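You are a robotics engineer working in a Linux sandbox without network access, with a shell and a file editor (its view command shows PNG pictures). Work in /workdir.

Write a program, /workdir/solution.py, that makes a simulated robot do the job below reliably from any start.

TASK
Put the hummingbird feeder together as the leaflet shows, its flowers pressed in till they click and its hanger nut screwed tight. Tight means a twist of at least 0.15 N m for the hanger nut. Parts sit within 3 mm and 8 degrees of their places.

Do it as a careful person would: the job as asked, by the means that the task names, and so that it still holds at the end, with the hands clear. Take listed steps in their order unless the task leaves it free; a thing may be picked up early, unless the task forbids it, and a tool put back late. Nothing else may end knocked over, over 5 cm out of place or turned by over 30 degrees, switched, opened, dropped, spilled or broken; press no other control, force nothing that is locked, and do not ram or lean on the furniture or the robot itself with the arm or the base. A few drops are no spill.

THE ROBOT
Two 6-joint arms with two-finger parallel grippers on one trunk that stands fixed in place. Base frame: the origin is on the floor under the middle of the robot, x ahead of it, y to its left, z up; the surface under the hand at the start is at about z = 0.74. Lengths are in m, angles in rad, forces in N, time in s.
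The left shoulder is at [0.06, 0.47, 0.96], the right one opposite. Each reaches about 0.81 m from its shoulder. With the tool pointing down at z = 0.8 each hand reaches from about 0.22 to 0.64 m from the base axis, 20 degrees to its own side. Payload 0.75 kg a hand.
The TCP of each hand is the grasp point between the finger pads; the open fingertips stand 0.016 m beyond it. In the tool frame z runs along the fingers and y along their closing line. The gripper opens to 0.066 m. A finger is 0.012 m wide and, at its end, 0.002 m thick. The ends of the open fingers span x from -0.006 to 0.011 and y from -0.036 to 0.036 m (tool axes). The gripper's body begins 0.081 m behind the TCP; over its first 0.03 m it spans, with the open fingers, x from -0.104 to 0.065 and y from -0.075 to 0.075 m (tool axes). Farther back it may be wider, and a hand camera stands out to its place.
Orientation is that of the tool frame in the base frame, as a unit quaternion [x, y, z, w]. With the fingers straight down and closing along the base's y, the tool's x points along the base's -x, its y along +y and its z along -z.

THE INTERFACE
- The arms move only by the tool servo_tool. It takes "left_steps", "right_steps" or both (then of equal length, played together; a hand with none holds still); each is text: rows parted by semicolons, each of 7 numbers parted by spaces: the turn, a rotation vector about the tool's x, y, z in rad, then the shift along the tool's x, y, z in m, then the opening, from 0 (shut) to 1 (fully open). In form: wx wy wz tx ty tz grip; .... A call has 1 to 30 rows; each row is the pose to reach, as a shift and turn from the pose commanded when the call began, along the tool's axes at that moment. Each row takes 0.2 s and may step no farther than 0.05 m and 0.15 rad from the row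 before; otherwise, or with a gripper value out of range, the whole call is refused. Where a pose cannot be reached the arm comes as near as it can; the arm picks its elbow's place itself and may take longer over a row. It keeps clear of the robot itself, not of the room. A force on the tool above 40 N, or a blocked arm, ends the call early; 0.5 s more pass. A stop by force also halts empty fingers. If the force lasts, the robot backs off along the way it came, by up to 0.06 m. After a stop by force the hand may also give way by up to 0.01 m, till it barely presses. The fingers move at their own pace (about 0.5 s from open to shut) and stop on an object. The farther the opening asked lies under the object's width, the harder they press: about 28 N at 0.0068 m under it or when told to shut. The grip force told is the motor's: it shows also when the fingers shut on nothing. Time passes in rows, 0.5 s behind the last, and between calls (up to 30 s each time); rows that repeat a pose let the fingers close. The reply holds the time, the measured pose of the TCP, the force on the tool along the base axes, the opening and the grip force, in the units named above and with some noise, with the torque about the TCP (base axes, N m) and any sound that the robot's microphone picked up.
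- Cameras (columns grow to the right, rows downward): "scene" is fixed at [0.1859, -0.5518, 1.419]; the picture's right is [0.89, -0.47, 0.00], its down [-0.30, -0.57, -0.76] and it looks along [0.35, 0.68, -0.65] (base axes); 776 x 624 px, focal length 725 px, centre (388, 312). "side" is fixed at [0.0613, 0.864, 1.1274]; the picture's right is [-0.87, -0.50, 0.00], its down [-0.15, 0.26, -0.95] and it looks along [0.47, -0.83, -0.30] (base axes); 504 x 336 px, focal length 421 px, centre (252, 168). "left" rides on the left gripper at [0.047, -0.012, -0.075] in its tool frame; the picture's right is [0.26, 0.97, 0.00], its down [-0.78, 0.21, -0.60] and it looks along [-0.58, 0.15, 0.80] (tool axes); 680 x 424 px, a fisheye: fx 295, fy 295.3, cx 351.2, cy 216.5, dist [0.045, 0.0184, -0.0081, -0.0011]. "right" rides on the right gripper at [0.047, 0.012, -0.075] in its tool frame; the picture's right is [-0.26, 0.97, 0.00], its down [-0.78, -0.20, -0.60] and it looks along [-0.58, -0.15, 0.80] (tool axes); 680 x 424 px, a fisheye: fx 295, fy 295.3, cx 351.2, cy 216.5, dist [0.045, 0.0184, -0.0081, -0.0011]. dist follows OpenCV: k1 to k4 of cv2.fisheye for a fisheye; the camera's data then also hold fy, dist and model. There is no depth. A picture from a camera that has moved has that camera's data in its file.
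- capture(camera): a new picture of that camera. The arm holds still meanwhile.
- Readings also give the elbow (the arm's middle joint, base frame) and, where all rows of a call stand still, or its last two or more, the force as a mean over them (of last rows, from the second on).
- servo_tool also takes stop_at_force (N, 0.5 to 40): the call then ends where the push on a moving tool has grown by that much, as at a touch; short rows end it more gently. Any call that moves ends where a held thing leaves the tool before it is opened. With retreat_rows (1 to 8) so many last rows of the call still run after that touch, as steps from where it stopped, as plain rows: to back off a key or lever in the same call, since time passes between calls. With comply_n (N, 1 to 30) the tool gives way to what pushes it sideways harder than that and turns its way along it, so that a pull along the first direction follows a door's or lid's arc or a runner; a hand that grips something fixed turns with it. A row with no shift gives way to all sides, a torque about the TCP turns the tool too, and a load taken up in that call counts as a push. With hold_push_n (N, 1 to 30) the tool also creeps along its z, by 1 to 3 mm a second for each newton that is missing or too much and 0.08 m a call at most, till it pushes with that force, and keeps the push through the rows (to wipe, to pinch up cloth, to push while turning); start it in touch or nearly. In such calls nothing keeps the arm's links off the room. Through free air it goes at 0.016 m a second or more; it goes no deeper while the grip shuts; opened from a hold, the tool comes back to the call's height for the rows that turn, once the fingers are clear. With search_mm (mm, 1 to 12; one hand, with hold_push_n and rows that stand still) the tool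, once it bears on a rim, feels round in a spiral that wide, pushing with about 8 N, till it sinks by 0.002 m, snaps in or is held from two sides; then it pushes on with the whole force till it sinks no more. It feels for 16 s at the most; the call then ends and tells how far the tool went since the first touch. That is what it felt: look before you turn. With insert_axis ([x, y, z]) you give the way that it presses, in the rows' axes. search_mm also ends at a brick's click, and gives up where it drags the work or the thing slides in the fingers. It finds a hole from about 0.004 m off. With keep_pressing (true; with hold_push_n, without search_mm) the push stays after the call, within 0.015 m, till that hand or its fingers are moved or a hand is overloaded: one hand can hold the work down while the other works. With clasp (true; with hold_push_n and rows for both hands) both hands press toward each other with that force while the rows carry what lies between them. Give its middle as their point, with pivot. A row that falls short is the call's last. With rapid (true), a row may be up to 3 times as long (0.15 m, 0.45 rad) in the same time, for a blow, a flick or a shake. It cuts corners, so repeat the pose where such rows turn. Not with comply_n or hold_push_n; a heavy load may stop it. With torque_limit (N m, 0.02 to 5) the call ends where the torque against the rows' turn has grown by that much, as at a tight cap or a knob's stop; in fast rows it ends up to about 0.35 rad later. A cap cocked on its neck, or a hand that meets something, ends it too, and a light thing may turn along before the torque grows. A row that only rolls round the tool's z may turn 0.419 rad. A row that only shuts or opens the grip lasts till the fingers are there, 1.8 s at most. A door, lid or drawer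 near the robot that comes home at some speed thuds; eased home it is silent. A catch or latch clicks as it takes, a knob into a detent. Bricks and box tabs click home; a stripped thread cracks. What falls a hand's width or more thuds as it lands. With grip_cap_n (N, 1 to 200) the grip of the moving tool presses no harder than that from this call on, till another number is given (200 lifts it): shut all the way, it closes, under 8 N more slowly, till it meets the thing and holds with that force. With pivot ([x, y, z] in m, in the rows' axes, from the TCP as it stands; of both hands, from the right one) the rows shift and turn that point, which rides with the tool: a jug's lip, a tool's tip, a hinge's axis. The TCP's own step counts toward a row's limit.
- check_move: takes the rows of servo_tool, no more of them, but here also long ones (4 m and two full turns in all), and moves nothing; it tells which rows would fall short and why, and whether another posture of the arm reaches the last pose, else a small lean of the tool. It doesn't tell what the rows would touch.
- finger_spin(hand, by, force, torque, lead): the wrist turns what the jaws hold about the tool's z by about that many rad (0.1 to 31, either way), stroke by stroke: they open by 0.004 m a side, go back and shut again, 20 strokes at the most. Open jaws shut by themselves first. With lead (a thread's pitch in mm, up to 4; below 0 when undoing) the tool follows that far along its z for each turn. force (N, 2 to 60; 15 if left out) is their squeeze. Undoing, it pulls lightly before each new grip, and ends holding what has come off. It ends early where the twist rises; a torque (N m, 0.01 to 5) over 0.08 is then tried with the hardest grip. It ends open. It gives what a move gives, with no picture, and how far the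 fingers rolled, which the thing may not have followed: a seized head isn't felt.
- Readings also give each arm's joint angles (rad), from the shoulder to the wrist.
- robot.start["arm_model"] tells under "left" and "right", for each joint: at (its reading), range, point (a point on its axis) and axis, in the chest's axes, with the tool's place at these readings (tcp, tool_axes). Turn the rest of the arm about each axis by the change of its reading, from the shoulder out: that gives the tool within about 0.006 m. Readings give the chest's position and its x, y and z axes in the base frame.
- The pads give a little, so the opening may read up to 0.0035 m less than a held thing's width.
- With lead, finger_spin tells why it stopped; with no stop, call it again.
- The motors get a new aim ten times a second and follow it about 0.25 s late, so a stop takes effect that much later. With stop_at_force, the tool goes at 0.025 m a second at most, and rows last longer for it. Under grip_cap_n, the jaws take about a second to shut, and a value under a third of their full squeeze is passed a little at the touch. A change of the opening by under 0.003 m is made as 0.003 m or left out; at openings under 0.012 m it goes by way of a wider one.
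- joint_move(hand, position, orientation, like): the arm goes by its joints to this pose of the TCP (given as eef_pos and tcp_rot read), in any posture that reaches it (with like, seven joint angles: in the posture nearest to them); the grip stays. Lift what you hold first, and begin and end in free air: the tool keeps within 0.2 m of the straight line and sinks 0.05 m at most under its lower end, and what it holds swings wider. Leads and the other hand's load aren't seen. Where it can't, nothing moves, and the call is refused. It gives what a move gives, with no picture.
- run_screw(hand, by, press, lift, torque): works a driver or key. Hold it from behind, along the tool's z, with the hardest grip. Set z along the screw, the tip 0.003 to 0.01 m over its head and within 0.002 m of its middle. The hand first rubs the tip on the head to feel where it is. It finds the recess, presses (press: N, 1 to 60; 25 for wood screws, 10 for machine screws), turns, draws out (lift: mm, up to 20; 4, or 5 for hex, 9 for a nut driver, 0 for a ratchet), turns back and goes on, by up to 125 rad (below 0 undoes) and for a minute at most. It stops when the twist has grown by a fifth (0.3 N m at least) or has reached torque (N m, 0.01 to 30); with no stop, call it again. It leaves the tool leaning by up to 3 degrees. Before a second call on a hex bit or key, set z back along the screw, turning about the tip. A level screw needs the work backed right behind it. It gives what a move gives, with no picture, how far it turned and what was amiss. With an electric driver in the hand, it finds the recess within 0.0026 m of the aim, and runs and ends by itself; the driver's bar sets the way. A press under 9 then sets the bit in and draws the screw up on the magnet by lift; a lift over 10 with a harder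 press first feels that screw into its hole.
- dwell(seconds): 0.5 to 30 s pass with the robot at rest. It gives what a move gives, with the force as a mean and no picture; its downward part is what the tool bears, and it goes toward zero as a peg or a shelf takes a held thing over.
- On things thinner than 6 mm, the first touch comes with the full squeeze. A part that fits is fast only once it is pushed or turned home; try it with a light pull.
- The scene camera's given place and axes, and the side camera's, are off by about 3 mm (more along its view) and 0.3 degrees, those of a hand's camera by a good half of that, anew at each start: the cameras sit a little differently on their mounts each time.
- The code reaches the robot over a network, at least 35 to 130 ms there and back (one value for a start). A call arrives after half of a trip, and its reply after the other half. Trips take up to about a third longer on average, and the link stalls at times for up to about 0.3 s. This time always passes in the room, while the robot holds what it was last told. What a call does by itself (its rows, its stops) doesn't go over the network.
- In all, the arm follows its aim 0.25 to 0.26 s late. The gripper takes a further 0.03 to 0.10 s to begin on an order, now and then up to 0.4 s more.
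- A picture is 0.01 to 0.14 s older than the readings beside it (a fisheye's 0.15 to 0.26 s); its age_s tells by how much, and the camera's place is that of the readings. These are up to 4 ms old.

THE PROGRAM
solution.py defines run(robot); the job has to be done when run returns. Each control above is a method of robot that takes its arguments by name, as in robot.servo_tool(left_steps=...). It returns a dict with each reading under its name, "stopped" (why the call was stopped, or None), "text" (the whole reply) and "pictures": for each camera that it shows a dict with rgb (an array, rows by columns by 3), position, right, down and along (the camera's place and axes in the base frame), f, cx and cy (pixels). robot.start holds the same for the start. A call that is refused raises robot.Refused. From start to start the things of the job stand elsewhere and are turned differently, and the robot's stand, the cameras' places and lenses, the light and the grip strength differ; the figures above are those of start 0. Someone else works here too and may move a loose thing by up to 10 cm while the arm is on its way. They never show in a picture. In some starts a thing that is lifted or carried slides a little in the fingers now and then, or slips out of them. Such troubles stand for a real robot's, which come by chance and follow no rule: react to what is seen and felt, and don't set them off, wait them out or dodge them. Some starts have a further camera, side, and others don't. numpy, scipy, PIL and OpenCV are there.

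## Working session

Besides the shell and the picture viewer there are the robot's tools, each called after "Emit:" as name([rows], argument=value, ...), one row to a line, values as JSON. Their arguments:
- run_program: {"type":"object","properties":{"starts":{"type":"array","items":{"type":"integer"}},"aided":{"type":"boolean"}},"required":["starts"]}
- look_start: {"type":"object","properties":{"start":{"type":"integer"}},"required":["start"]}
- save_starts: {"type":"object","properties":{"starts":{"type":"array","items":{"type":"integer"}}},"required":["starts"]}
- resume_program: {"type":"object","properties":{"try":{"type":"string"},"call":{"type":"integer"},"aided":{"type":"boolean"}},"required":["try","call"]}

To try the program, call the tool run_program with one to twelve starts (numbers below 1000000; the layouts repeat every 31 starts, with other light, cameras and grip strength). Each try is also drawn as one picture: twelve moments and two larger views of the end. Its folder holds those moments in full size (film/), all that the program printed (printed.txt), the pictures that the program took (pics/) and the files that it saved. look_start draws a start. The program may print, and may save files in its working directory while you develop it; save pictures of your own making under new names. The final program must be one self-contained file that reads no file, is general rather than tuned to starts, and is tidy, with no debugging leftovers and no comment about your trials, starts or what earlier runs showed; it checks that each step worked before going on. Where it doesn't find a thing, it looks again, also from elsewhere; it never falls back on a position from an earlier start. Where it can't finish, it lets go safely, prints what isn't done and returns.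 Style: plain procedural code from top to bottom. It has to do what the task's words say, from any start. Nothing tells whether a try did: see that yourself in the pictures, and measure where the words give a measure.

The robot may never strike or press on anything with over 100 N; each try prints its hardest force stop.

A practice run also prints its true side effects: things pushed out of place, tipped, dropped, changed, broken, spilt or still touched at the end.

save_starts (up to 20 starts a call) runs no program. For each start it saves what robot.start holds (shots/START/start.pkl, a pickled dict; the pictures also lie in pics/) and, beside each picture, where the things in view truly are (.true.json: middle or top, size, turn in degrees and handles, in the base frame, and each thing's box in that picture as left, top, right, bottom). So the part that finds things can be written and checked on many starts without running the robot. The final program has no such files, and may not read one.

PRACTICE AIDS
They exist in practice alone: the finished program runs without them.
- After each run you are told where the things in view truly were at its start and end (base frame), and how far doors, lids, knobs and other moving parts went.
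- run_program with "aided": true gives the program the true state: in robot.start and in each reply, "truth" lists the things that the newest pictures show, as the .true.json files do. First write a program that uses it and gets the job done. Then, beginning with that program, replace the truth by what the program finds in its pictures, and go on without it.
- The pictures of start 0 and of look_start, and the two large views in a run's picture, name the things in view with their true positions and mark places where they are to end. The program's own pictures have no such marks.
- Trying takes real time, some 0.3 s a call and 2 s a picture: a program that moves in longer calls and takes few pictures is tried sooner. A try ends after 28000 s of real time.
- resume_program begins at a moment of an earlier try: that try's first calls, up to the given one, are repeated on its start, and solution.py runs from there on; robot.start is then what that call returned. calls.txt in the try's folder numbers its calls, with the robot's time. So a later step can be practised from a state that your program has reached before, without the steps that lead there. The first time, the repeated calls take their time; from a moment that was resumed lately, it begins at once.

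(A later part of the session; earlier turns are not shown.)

View /workdir/view/g.png

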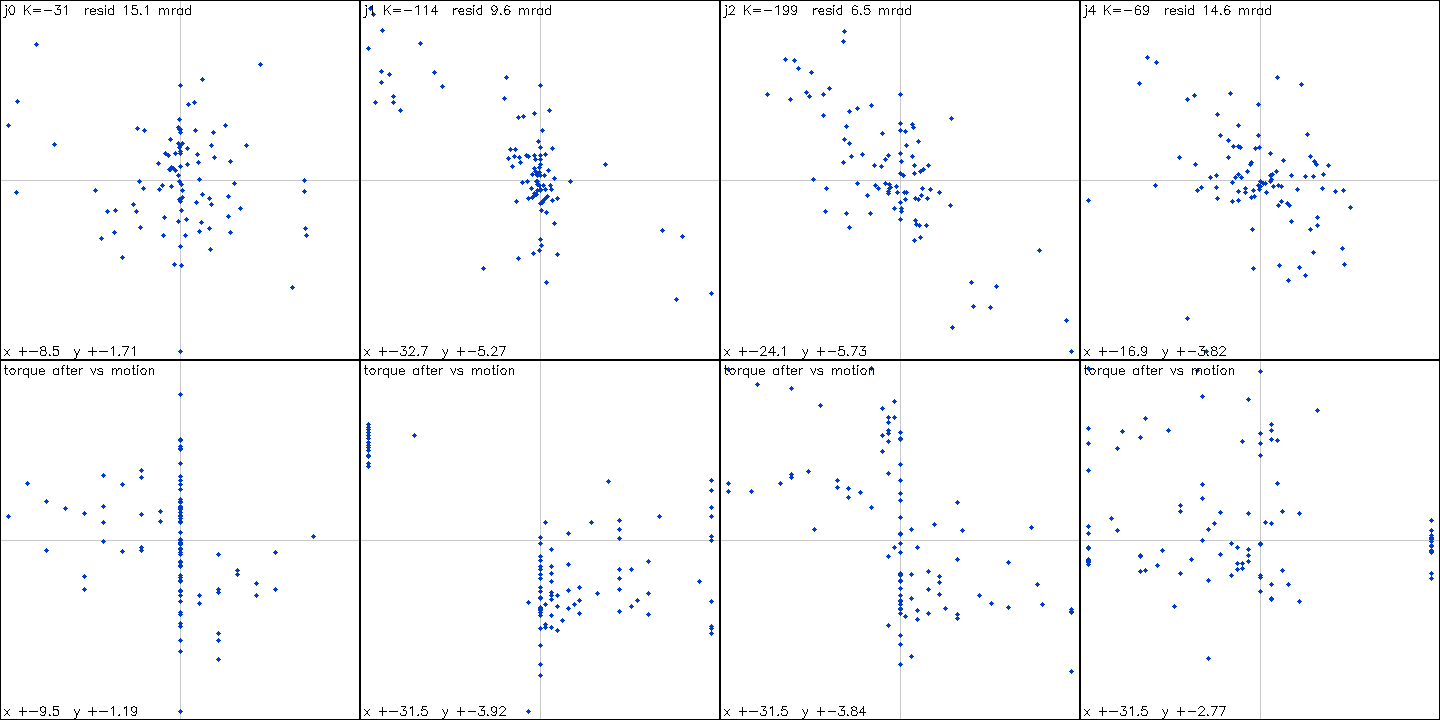

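```bash
cd /workdir && cat build.sh && cat src/a_vision.py
```

```text
#!/bin/sh
# ./build.sh final | ./build.sh [job file]
cd /workdir
if [ "$1" = final ]; then cat src/a_vision.py src/b_motion.py src/c_job.py > solution.py
else cat src/a_vision.py src/b_motion.py ${@:-src/c_job.py} src/z_dev.py > solution.py; fi
python3 -m py_compile solution.py && wc -l solution.py
"""Assemble the hummingbird feeder: cover, five flowers, ant moat cup, hanger nut.

The arms' readings are some degrees off, so every part is measured in pictures by
fitting its outline, and each hand is steered by what a hand camera sees.
Lengths are in m and angles in rad. A pose is (rotation matrix, position); a part's
origin lies on its axis, at its foot.
"""
import time

import cv2
import numpy as np
from scipy.ndimage import gaussian_filter1d
from scipy.spatial.transform import Rotation

UP = np.array([0.0, 0.0, 1.0])
DEG = np.pi / 180
FIFTH = 2 * np.pi / 5
TABLE = 0.74
TABLE_X = (0.17, 0.80)
TABLE_Y = (-0.50, 0.62)

ROD_TOP = 0.098
PORT_RADIUS = 0.0548
PORT_TOP = 0.0142
SLOT_PITCH = 0.047
SLOT_FLOOR = 0.009
FLOWER_TOP = 0.024
NUT_RADIUS = 0.0129
NUT_BODY = 0.016
RADIUS = {"dish": 0.079, "cover": 0.103, "holder": 0.122, "cup": 0.025, "nut": 0.016, "flower": 0.013}
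DEAD_BAND = np.array([0.003, 0.011, 0.005])
PINCH = np.array([0.003, 0.0, 0.009])
YAW_PERIOD = {"cover": FIFTH, "flower": FIFTH, "nut": np.pi}
CLEAR = 0.90
COVER_SEAT = 0.027
SEAT = {"flower": 0.006, "cup": 0.030, "nut": 0.064}
TOUCH = {"flower": PORT_TOP, "cup": ROD_TOP - COVER_SEAT, "nut": ROD_TOP - COVER_SEAT}
GRASP_HEIGHT = {"dish": 0.075, "cover": 0.024, "flower": 0.021, "cup": 0.017, "nut": 0.011}
GRASP_TILT = {"dish": 0.0, "cover": 0.0, "flower": 0.15, "cup": 0.15, "nut": 0.1}
OPENING = {"dish": 0.066, "cover": 0.066, "flower": 0.042, "cup": 0.066, "nut": 0.06}
WIDTH = {"dish": 0.005, "cover": 0.030, "flower": 0.023, "cup": 0.047, "nut": 0.026}


class Unfinished(Exception):
    """A step of the job could not be done."""


# ---------------------------------------------------------------- geometry

def unit(v):
    return v / np.linalg.norm(v, axis=-1, keepdims=True)


def turn(vector):
    return Rotation.from_rotvec(vector).as_matrix()


def turn_vector(matrix):
    return Rotation.from_matrix(matrix).as_rotvec()


def heading(angle):
    angle = np.asarray(angle, float)
    return np.stack([np.cos(angle), np.sin(angle), 0 * angle], -1)


def bearing(v):
    return np.arctan2(v[1], v[0])


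def wrap(angle, period=2 * np.pi):
    return (angle + period / 2) % period - period / 2


def level_pose(position, yaw=0.0):
    return turn(UP * yaw), np.array(position, float)


def compose(a, b):
    return a[0] @ b[0], a[0] @ b[1] + a[1]


def invert(a):
    return a[0].T, -a[0].T @ a[1]


def place(pose, points):
    return np.asarray(points) @ pose[0].T + pose[1]


def flat_distance(a, b):
    return np.linalg.norm((np.asarray(a) - b)[..., :2], axis=-1)


def lean(a, b=UP):
    return np.arccos(np.clip(a @ b, -1, 1))


# ---------------------------------------------------------------- pictures

def camera_pose(picture):
    axes = np.stack([picture["right"], picture["down"], picture["along"]], 1)
    return Rotation.from_matrix(axes).as_matrix(), np.array(picture["position"], float)


def make_view(picture):
    """Colour channels relative to the grey of the table, with the camera's data."""
    rgb = picture["rgb"].astype(np.float32)
    top = rgb.max(2)
    grey = (top - rgb.min(2) < 0.3 * top) & (top > 70)
    rgb /= np.median(rgb[grey], axis=0) if grey.sum() > 1000 else 150.0
    r, g, b = cv2.split(rgb)
    smooth = cv2.GaussianBlur(rgb, (0, 0), 1.2)
    dark = cv2.morphologyEx(np.uint8(smooth.max(2) < 0.4), cv2.MORPH_OPEN, np.ones((7, 7), np.uint8))
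    count, labels, stats, _ = cv2.connectedComponentsWithStats(dark)
    robot_parts = np.isin(labels, [i for i in range(1, count) if stats[i, cv2.CC_STAT_AREA] > 2500])
    axes, eye = camera_pose(picture)
    return {
        "axes": axes,
        "eye": eye,
        "focal": np.array([picture["f"], picture.get("fy", picture["f"])]),
        "centre": np.array([picture["cx"], picture["cy"]]),
        "dist": picture.get("dist"),
        "hidden": cv2.dilate(np.float32(robot_parts), np.ones((7, 7), np.uint8)),
        "light": (r + g + b) / 3,
        "r": r,
        "red": r - g,
        "warm": r - b,
        "yellow": g - b,
        "petal": g - 0.35 * r - 0.65 * b,
        "rgb": rgb,
    }


def pixels(view, points):
    q = (points - view["eye"]) @ view["axes"]
    if view["dist"] is None:
        return q[..., :2] / np.maximum(q[..., 2:], 1e-3) * view["focal"] + view["centre"]
    radius = np.hypot(q[..., 0], q[..., 1]) + 1e-12
    angle = np.minimum(np.arctan2(radius, q[..., 2]), 1.5)
    bent = angle * np.polyval([*view["dist"][::-1], 1.0], angle ** 2)
    return q[..., :2] * (bent / radius)[..., None] * view["focal"] + view["centre"]


def sample(image, uv, outside=0.0):
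    flat = np.clip(uv, -10, 5000).astype(np.float32).reshape(-1, 2)
    padded = np.resize(flat, (-(-len(flat) // 1024), 1024, 2))
    values = cv2.remap(image, padded, None, cv2.INTER_LINEAR, borderValue=float(outside))
    return values.ravel()[:len(flat)].reshape(uv.shape[:-1])


def colour_mask(view, colour):
    """1 where a pixel has the colour, 0 where not."""
    if "is_" + colour not in view:
        r, g, b = cv2.split(cv2.GaussianBlur(view["rgb"], (0, 0), 0.8))
        if colour == "red":
            mask = (r - g > 0.1 * r + 0.03) & (g - b < 0.3 * (r - g))
        elif colour == "yellow":
            mask = (g - b > 0.5 * g + 0.03) & (g > 0.68 * r)
        else:
            mask = (r - b > 0.22 * r + 0.03) & (g - b > 0.6 * (r - g)) & (r > 0.95 * g)
        view["is_" + colour] = np.float32(mask)
    return view["is_" + colour]


# ---------------------------------------------------------------- outlines of the parts

def circle(radius, z, count, centre=(0.0, 0.0)):
    out = heading((np.arange(count) + 0.5) * 2 * np.pi / count)
    return out * radius + [centre[0], centre[1], z], np.cross(UP, out), out


def segment(a, b, count):
    a, b = np.array(a, float), np.array(b, float)
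    return a + (b - a) * (np.arange(count)[:, None] + 0.5) / count, np.tile(unit(b - a), (count, 1))


def crease(points, tangents, outward, eye, keep=None):
    """Points of a sharp edge with the direction across it, as seen from the eye."""
    across = unit(np.cross(tangents, points - eye))
    across *= np.where((across * outward).sum(1) < 0, -1, 1)[:, None]
    return (points, across) if keep is None else (points[keep], across[keep])


def rim(radius, z, count, eye, side=0, centre=(0.0, 0.0)):
    """A round edge: all of it (side 0), the half that faces the eye (1) or the far half (-1)."""
    points, tangents, out = circle(radius, z, count, centre)
    return crease(points, tangents, out, eye, side * (unit(eye - points) * out).sum(1) >= 0.03 * abs(side))


def tube(points, tangents, radius, eye):
    """Both flanks of a round bar."""
    sight = points - eye
    sight -= tangents * (sight * tangents).sum(1, keepdims=True)
    sine = np.minimum(radius / np.linalg.norm(sight, axis=1, keepdims=True), 0.99)
    side = unit(np.cross(tangents, sight)) * np.sqrt(1 - sine ** 2)
    across = np.vstack([side - unit(sight) * sine, -side - unit(sight) * sine])
    return np.vstack([points, points]) + radius * across, across


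def petal_radius(angle):
    return 0.01168 + 0.00156 * np.cos(5 * angle)


def unhidden(edges, eye, is_solid):
    """Those points of the edges past which the eye sees the background and not the part itself."""
    points, across = (np.vstack(part) for part in zip(*edges))
    past = (points + across * 0.0007)[:, None] + unit(points - eye)[:, None] * np.linspace(-0.045, 0.045, 91)[:, None]
    clear = ~is_solid(*np.moveaxis(past, -1, 0)).any(1)
    return points[clear], across[clear]


def in_flower(x, y, z):
    flare = np.clip((z - 0.018) / 0.0043, 0, 1)
    width = 0.0085 + (petal_radius(np.arctan2(y, x)) - 0.0085) * flare
    return (z > 0) & (z < FLOWER_TOP) & (np.hypot(x, y) < np.where(z < 0.0094, 0.0035, width))


def in_nut(x, y, z):
    body = (z > NUT_BODY - 0.001) & (np.hypot(x, y) < np.interp(z, [NUT_BODY, 0.02, 0.023, 0.024], [NUT_RADIUS, 0.004, 0.004, 0]))
    return body | (np.hypot(np.hypot(x, z - 0.037) - 0.014, y) < 0.0018)


def flower_outline(eye, with_stem):
    angle = np.arange(50) * FIFTH / 10
    points = heading(angle) * petal_radius(angle)[:, None] + UP * FLOWER_TOP
    tangents = unit(np.roll(points, -1, 0) - np.roll(points, 1, 0))
    out = np.cross(tangents, UP)
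    points[((eye - points) * out).sum(1) > 0, 2] -= 0.0017
    edges = [crease(points, tangents, out, eye), rim(0.0085, 0.0094, 28, eye),
             tube(*segment(UP * 0.0105, UP * 0.017, 4), 0.0085, eye)]
    if with_stem:
        edges += [rim(0.003, 0.0, 14, eye), tube(*segment(UP * 0.001, UP * 0.008, 5), 0.004, eye)]
    return unhidden(edges, eye, in_flower)


def nut_outline(eye):
    """From above the brass flank mirrors the table, so that only the shoulder shows an edge."""
    angle = np.linspace(-0.9, np.pi + 0.9, 26)
    out = np.stack([np.cos(angle), 0 * angle, np.sin(angle)], 1)
    edges = [tube(out * 0.014 + UP * 0.037, np.cross([0, 1.0, 0], out), 0.0017, eye)]
    if lean(unit(eye)) < 0.6:
        edges += [rim(NUT_RADIUS, NUT_BODY, 60, eye)]
    else:
        edges += [rim(NUT_RADIUS, NUT_BODY, 40, eye, -1), rim(NUT_RADIUS, 0.0, 40, eye, 1),
                  tube(*segment(UP * 0.002, UP * 0.012, 5), NUT_RADIUS, eye)]
    return unhidden(edges, eye, in_nut)


def outline(kind, eye):
    """The edges of a part in its own frame: (points, across), channel, and 1 if the channel falls across them."""
    if kind == "cover":
        edges = [(tube(*circle(0.1003, 0.0075, 60)[:2], 0.0022, eye), "red", 1),
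                 (rim(0.0839, 0.0086, 60, eye, -1), "red", 1)]
        for k in range(5):
            out = heading((k + 0.5) * FIFTH)
            edges += [(rim(0.00436, 0.0119, 12, eye, 0, heading(k * FIFTH) * PORT_RADIUS), "red", -1),
                      (tube(*segment(out * 0.087 + UP * 0.0074, out * 0.096 + UP * 0.0074, 4), 0.0019, eye), "red", 1)]
        return edges
    if kind == "dish":
        tip = crease(*circle(0.0018, ROD_TOP, 12), eye)
        far = (tip[0] * eye)[:, :2].sum(1) < -0.7 * 0.0018 * np.linalg.norm(eye[:2])
        return [(rim(0.0785, 0.0341, 90, eye), "light", 1), (rim(0.0522, -0.0005, 40, eye), "light", -1),
                (tube(*segment(UP * 0.04, UP * 0.094, 18), 0.0026, eye), "warm", 1),
                ((tip[0][far], tip[1][far]), "warm", 1)]
    if kind == "cup":
        return [(rim(0.0245, 0.026, 40, eye, -1), "red", 1), (rim(0.0219, 0.026, 40, eye), "r", -1),
                (rim(0.0233, 0.0033, 40, eye, 1), "red", 1),
                (tube(*segment(UP * 0.006, UP * 0.014, 3), 0.0237, eye), "red", 1),
                (tube(*segment(UP * 0.015, UP * 0.024, 3), 0.0242, eye), "red", 1),
                (rim(0.00784, 0.028, 16, eye), "r", 1), (rim(0.00322, 0.028, 10, eye), "r", -1)]
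    if kind == "nut":
        return [(nut_outline(eye), "yellow", 1)]
    if kind == "holder":
        edges = []
        for out, half, count in ((heading(0), 0.025, 10), (heading(np.pi / 2), 0.119, 36)):
            for o in (out, -out):
                middle, along = o * (0.144 - half), np.cross(UP, o) * half
                z = 0.0 if (eye - middle) @ o > 0 else 0.018
                edges.append((crease(*segment(middle - along + UP * z, middle + along + UP * z, count), o, eye), "warm", 1))
                if z == 0.0 and (eye - middle) @ o > 0.03:
                    top = segment(middle - along + UP * 0.018, middle + along + UP * 0.018, count)
                    edges.append((crease(*top, o, eye), "r", 1))
        return edges
    if kind == "flower":
        return [(flower_outline(eye, False), "petal", 1), (rim(0.00135, 0.0169, 8, eye), "light", -1)]
    if kind == "free flower":
        return [(flower_outline(eye, True), "petal", 1), (rim(0.00135, 0.0169, 8, eye), "light", -1)]
    edges = []
    for side in (1, -1):
        a, b, c, d = (np.array([x, side * (0.033 + y), z]) for x, y, z in (
            (-0.02046, 0.0052, -0.04), (-0.0016, 0.0001, 0.0132), (0.00905, 0.00285, 0.0138), (0.0144, 0.01325, -0.012)))
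        edges += [(crease(*segment(a, b, 24), [0, -side, 0], eye), "light", -1),
                  (crease(*segment(c, d, 16), [0, side, 1], eye), "light", -1)]
    return edges


# ---------------------------------------------------------------- fitting outlines to pictures

def measure_edges(view, kind, pose, window):
    """For the outline's points in view: where they are, and how many pixels off the picture has the edge."""
    edges = outline(kind, place(invert(pose), view["eye"]))
    points = place(pose, np.vstack([e[0][0] for e in edges]))
    across = np.vstack([e[0][1] for e in edges]) @ pose[0].T
    scale = np.linalg.norm(points - view["eye"], axis=1) / view["focal"][0]
    uv = pixels(view, points)
    step = pixels(view, points + across * scale[:, None]) - uv
    steps = np.arange(-window - 2, window + 2.01, 0.5)
    lines = uv[:, None] + steps[:, None] * step[:, None]
    bundle = lines + np.array([-1, 0, 1])[:, None, None, None] * (step[:, ::-1] * [1, -1])[:, None]
    profile = np.zeros(lines.shape[:2])
    first = 0
    for (part, _), channel, sign in edges:
        if len(part):
            rows = slice(first, first + len(part))
            profile[rows] = -sign * sample(view[channel], bundle[:, rows]).mean(0)
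            first += len(part)
    slope = 2 * gaussian_filter1d(profile, 1.2, axis=1, order=1, mode="nearest")
    hidden = sample(view["hidden"], lines + 2 * np.sign(lines - view["centre"]), 1.0) > 0.1
    slope[hidden] = 0
    i = np.arange(len(points))
    k = np.argmax((slope * np.exp(-0.35 * (steps / window) ** 2))[:, 3:-3], 1) + 3
    for _ in range(2):
        k = k + (slope[i, k + 1] > slope[i, k]) - 1 * (slope[i, k - 1] > slope[i, k])
    a, b, c = slope[i, k - 1], slope[i, k], slope[i, k + 1]
    offset = steps[k] + 0.5 * np.clip(0.5 * (a - c) / np.minimum(a - 2 * b + c, -1e-9), -1, 1)
    shown = ~hidden[:, len(steps) // 2]
    found = shown & (b > 0.02) & (a > 0) & (c > 0)
    return points, across / scale[:, None], offset, found, shown


def fit(view, kind, guess, slack, windows=(10, 6, 4, 3, 2, 2), pivot=None):
    """Fit a part's outline, starting at the guess.

    slack tells how far off the guess may be: tilt, yaw, sideways, height. The tilt is about the pivot.
    Gives the pose, the change that led to it, the share of the outline that agrees and the share in view.
    """
    pivot = guess[1] if pivot is None else pivot
    prior = np.diag(1 / np.array(slack, float)[[0, 0, 1, 2, 2, 3]] ** 2)
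    change, pose = np.zeros(6), guess
    for window in windows:
        points, across, offset, found, shown = measure_edges(view, kind, pose, window)
        rows = np.column_stack([np.cross(points - pivot, across)[:, :2],
                                np.cross(points - pose[1], across) @ pose[0][:, 2], across])[found]
        step = np.zeros(6)
        for spread in max(0.5, window / 4) * np.array([4, 3, 2, 1.5, 1, 1, 1]):
            weighted = rows.T / (1 + ((offset[found] - rows @ step) / spread) ** 2) / max(0.7, window / 4) ** 2
            step = np.linalg.solve(weighted @ rows + prior, weighted @ offset[found] - prior @ change)
        change += step
        tilt = turn([change[0], change[1], 0])
        pose = tilt @ guess[0] @ turn(UP * change[2]), pivot + tilt @ (guess[1] + change[3:] - pivot)
    agree = (abs(offset[found] - rows @ step) < max(1.0, window / 3)).sum()
    return {"pose": pose, "guess": guess, "change": change, "match": agree / max(shown.sum(), 1), "shown": shown.mean(),
            "score": agree / (shown.sum() + 0.25 * (~shown).sum() + 5)}


def fit_any_yaw(view, kind, guess, slack, windows=(16, 10, 6, 4, 3, 2, 2), pivot=None):
    period = YAW_PERIOD.get(kind)
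    yaws = [0.0] if period is None else np.arange(6) * period / 6
    starts = [(guess[0] @ turn(UP * yaw), guess[1]) for yaw in yaws]
    fits = [fit(view, kind, start, slack, windows, pivot) for start in starts]
    return max(fits, key=lambda f: f["score"])


def search_pattern(kind):
    """The part's colour, points that should show it, points around that shouldn't, and the grid step."""
    if kind == "cover":
        inner = np.vstack([circle(r, 0.012, n)[0] for r, n in ((0.03, 6), (0.075, 14))])
        return "red", inner, circle(0.118, 0.005, 16)[0], 0.008
    if kind == "cup":
        inner = np.vstack([circle(0.019, z, 8)[0] for z in (0.008, 0.026)])
        return "red", inner, circle(0.04, 0.014, 14)[0], 0.004
    if kind == "nut":
        inner = np.vstack([circle(0.009, z, 6)[0] for z in (0.004, 0.013)])
        return "brass", inner, np.vstack([circle(r, 0.006, 10)[0] for r in (0.024, 0.034)]), 0.003
    if kind == "flower":
        return "yellow", circle(0.006, 0.009, 8)[0], circle(0.024, 0.009, 10)[0], 0.003
    if kind == "dish":
        around = np.vstack([circle(r, z, 6)[0] for r, z in ((0.016, 0.05), (0.016, 0.08), (0.035, 0.02))])
        return "brass", segment(UP * 0.037, UP * 0.095, 10)[0], around, 0.002
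    x = np.linspace(-0.108, 0.108, 7)
    inner = [[u, v, 0.018] for u in x for v in (-0.016, 0.016)]
    around = [[u, v, 0.009] for u in x for v in (-0.048, 0.048)] + [[u, v, 0.009] for u in (-0.14, 0.14) for v in (-0.015, 0, 0.015)]
    return "brass", np.array(inner), np.array(around), 0.008


def candidates(view, kind, z, near, within, avoid):
    """Level poses at height z at which the picture has a patch of the part's colour and size."""
    colour, inner, around, step = search_pattern(kind)
    mask = colour_mask(view, colour)
    grid = np.stack(np.meshgrid(np.arange(*TABLE_X, step), np.arange(*TABLE_Y, step), [z]), -1).reshape(-1, 3)
    grid = grid[flat_distance(grid, near) < within]
    for centre, radius in avoid:
        grid = grid[flat_distance(grid, centre) > radius]
    close = cv2.dilate(mask, np.ones((25, 25) if kind in ("cover", "holder") else (5, 5), np.uint8))
    grid = grid[sample(close, pixels(view, grid + UP * inner[:, 2].mean())) > 0]
    if not len(grid):
        return []
    likely = np.where(view["hidden"] > 0, np.float32(0.3), mask)
    yaws = np.arange(0, 180, 10) * DEG if kind == "holder" else [0.0]
    scores = np.array([sample(likely, pixels(view, grid[:, None] + inner @ turn(UP * yaw).T), 0.3).mean(1)
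                       - sample(likely, pixels(view, grid[:, None] + around @ turn(UP * yaw).T), 0.3).mean(1)
                       for yaw in yaws])
    best, poses = scores.max(0), []
    while len(poses) < 5 and best.max() > 0.3:
        i = np.argmax(best)
        poses.append(level_pose(grid[i], yaws[np.argmax(scores[:, i])]))
        best[flat_distance(grid, grid[i]) < min(RADIUS[kind], 0.04)] = -1
    return sorted(poses, key=lambda pose: flat_distance(pose[1], near)) if kind == "flower" else poses


def search_windows(view, kind, position):
    size = RADIUS[kind] * view["focal"][0] / np.linalg.norm(position - view["eye"])
    return np.maximum(2, np.round(min(0.3 * size, 20) * np.array([1, 0.7, 0.45, 0.3, 0.2, 0.1, 0.1])))


def is_sane(result, doubt):
    return (np.hypot(*result["change"][:2]) < 2.5 * doubt[0] + 0.02 and abs(result["change"][5]) < 3 * doubt[1] + 0.008
            and result["shown"] > 0.3)


def find(view, kind, z, doubt, near=np.zeros(3), within=2.0, avoid=()):
    """The best fit of a part that stands level at height z, or None. doubt: the camera's tilt and height error."""
    best = None
    for guess in candidates(view, kind, z, near, within, avoid):
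        slack = (doubt[0], 0.3, 0.03, doubt[1])
        result = fit_any_yaw(view, kind, guess, slack, search_windows(view, kind, guess[1]), view.get("pivot"))
        if is_sane(result, doubt) and (best is None or result["score"] > best["score"]):
            best = result
        if best is not None and best["score"] > 0.75:
            break
    return best if best is not None and best["score"] > 0.45 else None
```

```bash
cd /workdir && cat src/b_motion.py
```

```text
# ---------------------------------------------------------------- the hands

def make_hand(robot, name):
    """All that is known of a hand. Its read pose is corrected by a tilt and a lift that pictures tell."""
    hand = {"robot": robot, "name": name, "side": 1 if name == "left" else -1, "grip": 1.0, "tilt": np.zeros(3), "lift": 0.0,
            "slack": np.zeros(3)}
    hand["shoulder"] = np.array(robot.start["chest position"]) + [0.06, 0.47 * hand["side"], 0.0]
    note(hand, robot.start)
    hand["given mount"] = hand["mount"] = compose(invert(hand["pose"]), camera_pose(robot.start["pictures"][name]))
    return hand


def read(hand, key):
    return np.array(hand["reading"][hand["name"] + "_" + key], float)


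def note(hand, reading):
    hand["reading"] = reading
    hand["pose"] = Rotation.from_quat(read(hand, "tcp_rot")).as_matrix(), read(hand, "eef_pos")
    return reading


def arm_plane(hand):
    return turn(UP * bearing(read(hand, "elbow") - hand["shoulder"]))


def tool(hand):
    return turn(arm_plane(hand) @ hand["tilt"]) @ hand["pose"][0], hand["pose"][1] + UP * hand["lift"]


def tool_at(point, yaw, tilt, grasp=PINCH):
    """The tool's pose with its grasp point there, the fingers leaning toward the yaw by the tilt."""
    axes = turn(UP * yaw) @ turn([0, -tilt, 0]) @ np.diag([-1.0, 1.0, -1.0])
    return axes, np.asarray(point) - axes @ grasp


def shifted(pose, by):
    return pose[0], pose[1] + by


def wrist(hand, pose):
    return pose[1] - 0.2 * pose[0][:, 2] - hand["shoulder"]


def arm_angles(hand, pose):
    """The turn of the shoulder, its dip and the bend of the elbow."""
    w = wrist(hand, pose)
    half = np.arccos(min(np.linalg.norm(w) / 0.606, 0.999))
    return np.array([bearing(w), -np.arcsin(unit(w)[2]) - half, 2 * half])


def strain(hand, pose):
    """How awkward a pose is: over 1 the arm is nearly stretched or the wrist nearly straight."""
    span, angles = np.linalg.norm(wrist(hand, pose)), arm_angles(hand, pose)
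    forearm = heading(angles[0]) * np.cos(angles[1] + angles[2]) - UP * np.sin(angles[1] + angles[2])
    return (max(0.0, span - 0.55) / 0.04) ** 2 + (max(0.0, 0.75 - lean(pose[0][:, 2], forearm)) / 0.45) ** 2


def outward(hand, point):
    return bearing(np.asarray(point) - hand["shoulder"])


def view_pose(hand, point, distance=0.17):
    """An easy pose in which the fingers point at the point from that distance."""
    options = [(strain(hand, pose) + (tilt - 0.15) ** 2 + 0.3 * yaw ** 2, pose)
               for tilt in np.arange(0, 40, 3) * DEG for yaw in np.array([0, 20, 40]) * DEG * hand["side"]
               for pose in [tool_at(point, outward(hand, point) + yaw, tilt, UP * distance / np.cos(tilt))]]
    return min(options, key=lambda option: option[0])[1]


def play(hand, rows, **options):
    text = "; ".join(" ".join(f"{value:.5f}" for value in (*row, hand["grip"])) for row in rows)
    return note(hand, hand["robot"].servo_tool(**{hand["name"] + "_steps": text}, **options))


def take_up(hand, wanted):
    """The extra joint turns that cross the friction's dead band, and the row that makes them."""
    extra = np.where(abs(wanted) > 0.0015, DEAD_BAND * np.sign(wanted) - hand["slack"], 0.0)
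    axes, position = hand["pose"]
    across = arm_plane(hand)[:, 1]
    joints = (UP, hand["shoulder"]), (across, hand["shoulder"]), (across, read(hand, "elbow"))
    twists = [np.concatenate([axis @ axes, np.cross(axis, position - point) @ axes]) for axis, point in joints]
    return extra, extra @ twists


def move(hand, pose, step=0.03, rest=0, **options):
    """Go straight to the pose. The rows count from where the tool is read, which takes up the arm's sag."""
    while True:
        start, now = hand["pose"], tool(hand)
        way = np.concatenate([turn_vector(now[0].T @ pose[0]), (pose[1] - now[1]) @ start[0]])
        count = int(max(np.linalg.norm(way[:3]) / 0.11, np.linalg.norm(way[3:]) / step)) + 1
        rows = [way * min(k / count, 1) for k in range(1, min(count + rest, 30) + 1)]
        angles = arm_angles(hand, start)
        wanted = arm_angles(hand, compose(start, (turn(rows[-1][:3]), rows[-1][3:]))) - angles
        extra, row = take_up(hand, wanted)
        reply = play(hand, np.array(rows) + row, **options)
        slack = hand["slack"] + wanted + extra - (arm_angles(hand, hand["pose"]) - angles)
        hand["slack"] = np.clip(slack, -DEAD_BAND, DEAD_BAND)
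        if count <= 30 or reply["stopped"]:
            return not reply["stopped"]


def descend(hand, pose, point, sideways=0.001, creep=0.0007, tries=10):
    """Lower a point of the tool to its place in that pose, in steps that each also put it right sideways.

    The tool never goes back up on the way, so that the shoulder's friction keeps its side.
    """
    for _ in range(tries):
        error = place(pose, point) - place(tool(hand), point)
        there = flat_distance(error, 0.0) < sideways
        if error[2] > -0.001 and (there or error[2] > 0.001):
            break
        drop = max(creep, -error[2] * (0.7 if there else 0.5), -error[2] - 0.012)
        if not move(hand, shifted(pose, UP * (-error[2] - drop)), 0.01, 1):
            return False
    return True


def set_grip(hand, width, **options):
    hand["grip"] = float(np.clip(width / 0.066, 0, 1))
    play(hand, [np.zeros(6)] * 3, **options)
    return float(read(hand, "gripper_width"))


def travel(hand, pose, height):
    """Go to the pose by way of that height."""
    start = tool(hand)
    stops = [shifted(p, UP * (height - p[1][2])) for p in (start, pose) if p[1][2] < height - 0.01]
    return all(move(hand, stop, 0.025) for stop in stops + [pose])


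# ---------------------------------------------------------------- looking

def look(hand):
    time.sleep(0.4)
    view = make_view(hand["robot"].capture(camera=hand["name"])["pictures"][hand["name"]])
    hand["pose"] = compose((view["axes"], view["eye"]), invert(hand["given mount"]))
    return aim_view(hand, view)


def aim_view(hand, view):
    pose = tool(hand)
    view["axes"], view["eye"] = compose(pose, hand["mount"])
    view["pivot"] = pose[1]
    return view


def calibrate_mount(hand, view):
    """Find how the camera sits on the hand from the edges of the open fingers."""
    own = dict(view, axes=hand["mount"][0], eye=hand["mount"][1], hidden=np.zeros_like(view["hidden"]))
    result = fit(own, "fingers", level_pose(np.zeros(3)), (0.003, 0.003, 0.0015, 0.002), (16, 12, 8, 5, 3, 2, 2), own["eye"])
    if result["score"] > 0.4:
        hand["mount"] = compose(invert(result["pose"]), hand["mount"])
    aim_view(hand, view)


def levelled(result):
    return result["guess"][0] @ turn(UP * result["change"][2]), result["guess"][1] + result["change"][3:]


def correct(hand, view, result):
    """A big part that stands level at a known height tells how the hand is off. Gives the part's pose."""
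    hand["tilt"] = hand["tilt"] - arm_plane(hand).T @ (result["change"][:3] * [1, 1, 0])
    hand["lift"] -= result["change"][5]
    aim_view(hand, view)
    return shifted(levelled(result), -UP * result["change"][5])


def sight(hand, kind, expected, view=None, within=0.14, avoid=()):
    """Where the hand's camera sees a standing part that is expected at about that pose; None if it doesn't."""
    view = look(hand) if view is None else view
    big = kind in ("dish", "cover")
    doubt = (0.04 if big else 0.001, 0.004)
    windows = search_windows(view, kind, expected[1])
    result = fit(view, kind, expected, (doubt[0], 0.3, 0.03, doubt[1]), windows, view["pivot"])
    if result["score"] < 0.7 or not is_sane(result, doubt):
        other = find(view, kind, expected[1][2], doubt, expected[1], within, avoid)
        if result["score"] < 0.5 or not is_sane(result, doubt) or (other and other["score"] > result["score"]):
            result = other
    if not result:
        return None
    return correct(hand, view, result) if big else levelled(result)


def without(view, colour):
    """The view with everything of that colour taken as hidden."""
    return dict(view, hidden=np.maximum(view["hidden"], cv2.dilate(colour_mask(view, colour), np.ones((3, 3)))))


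def press(hand, force, rows=8, **options):
    """Creep straight down till the tool pushes with that force."""
    down = [round(float(v), 4) for v in hand["pose"][0].T @ -UP]
    return play(hand, [np.zeros(6)] * rows, hold_push_n=force, insert_axis=down, **options)
```

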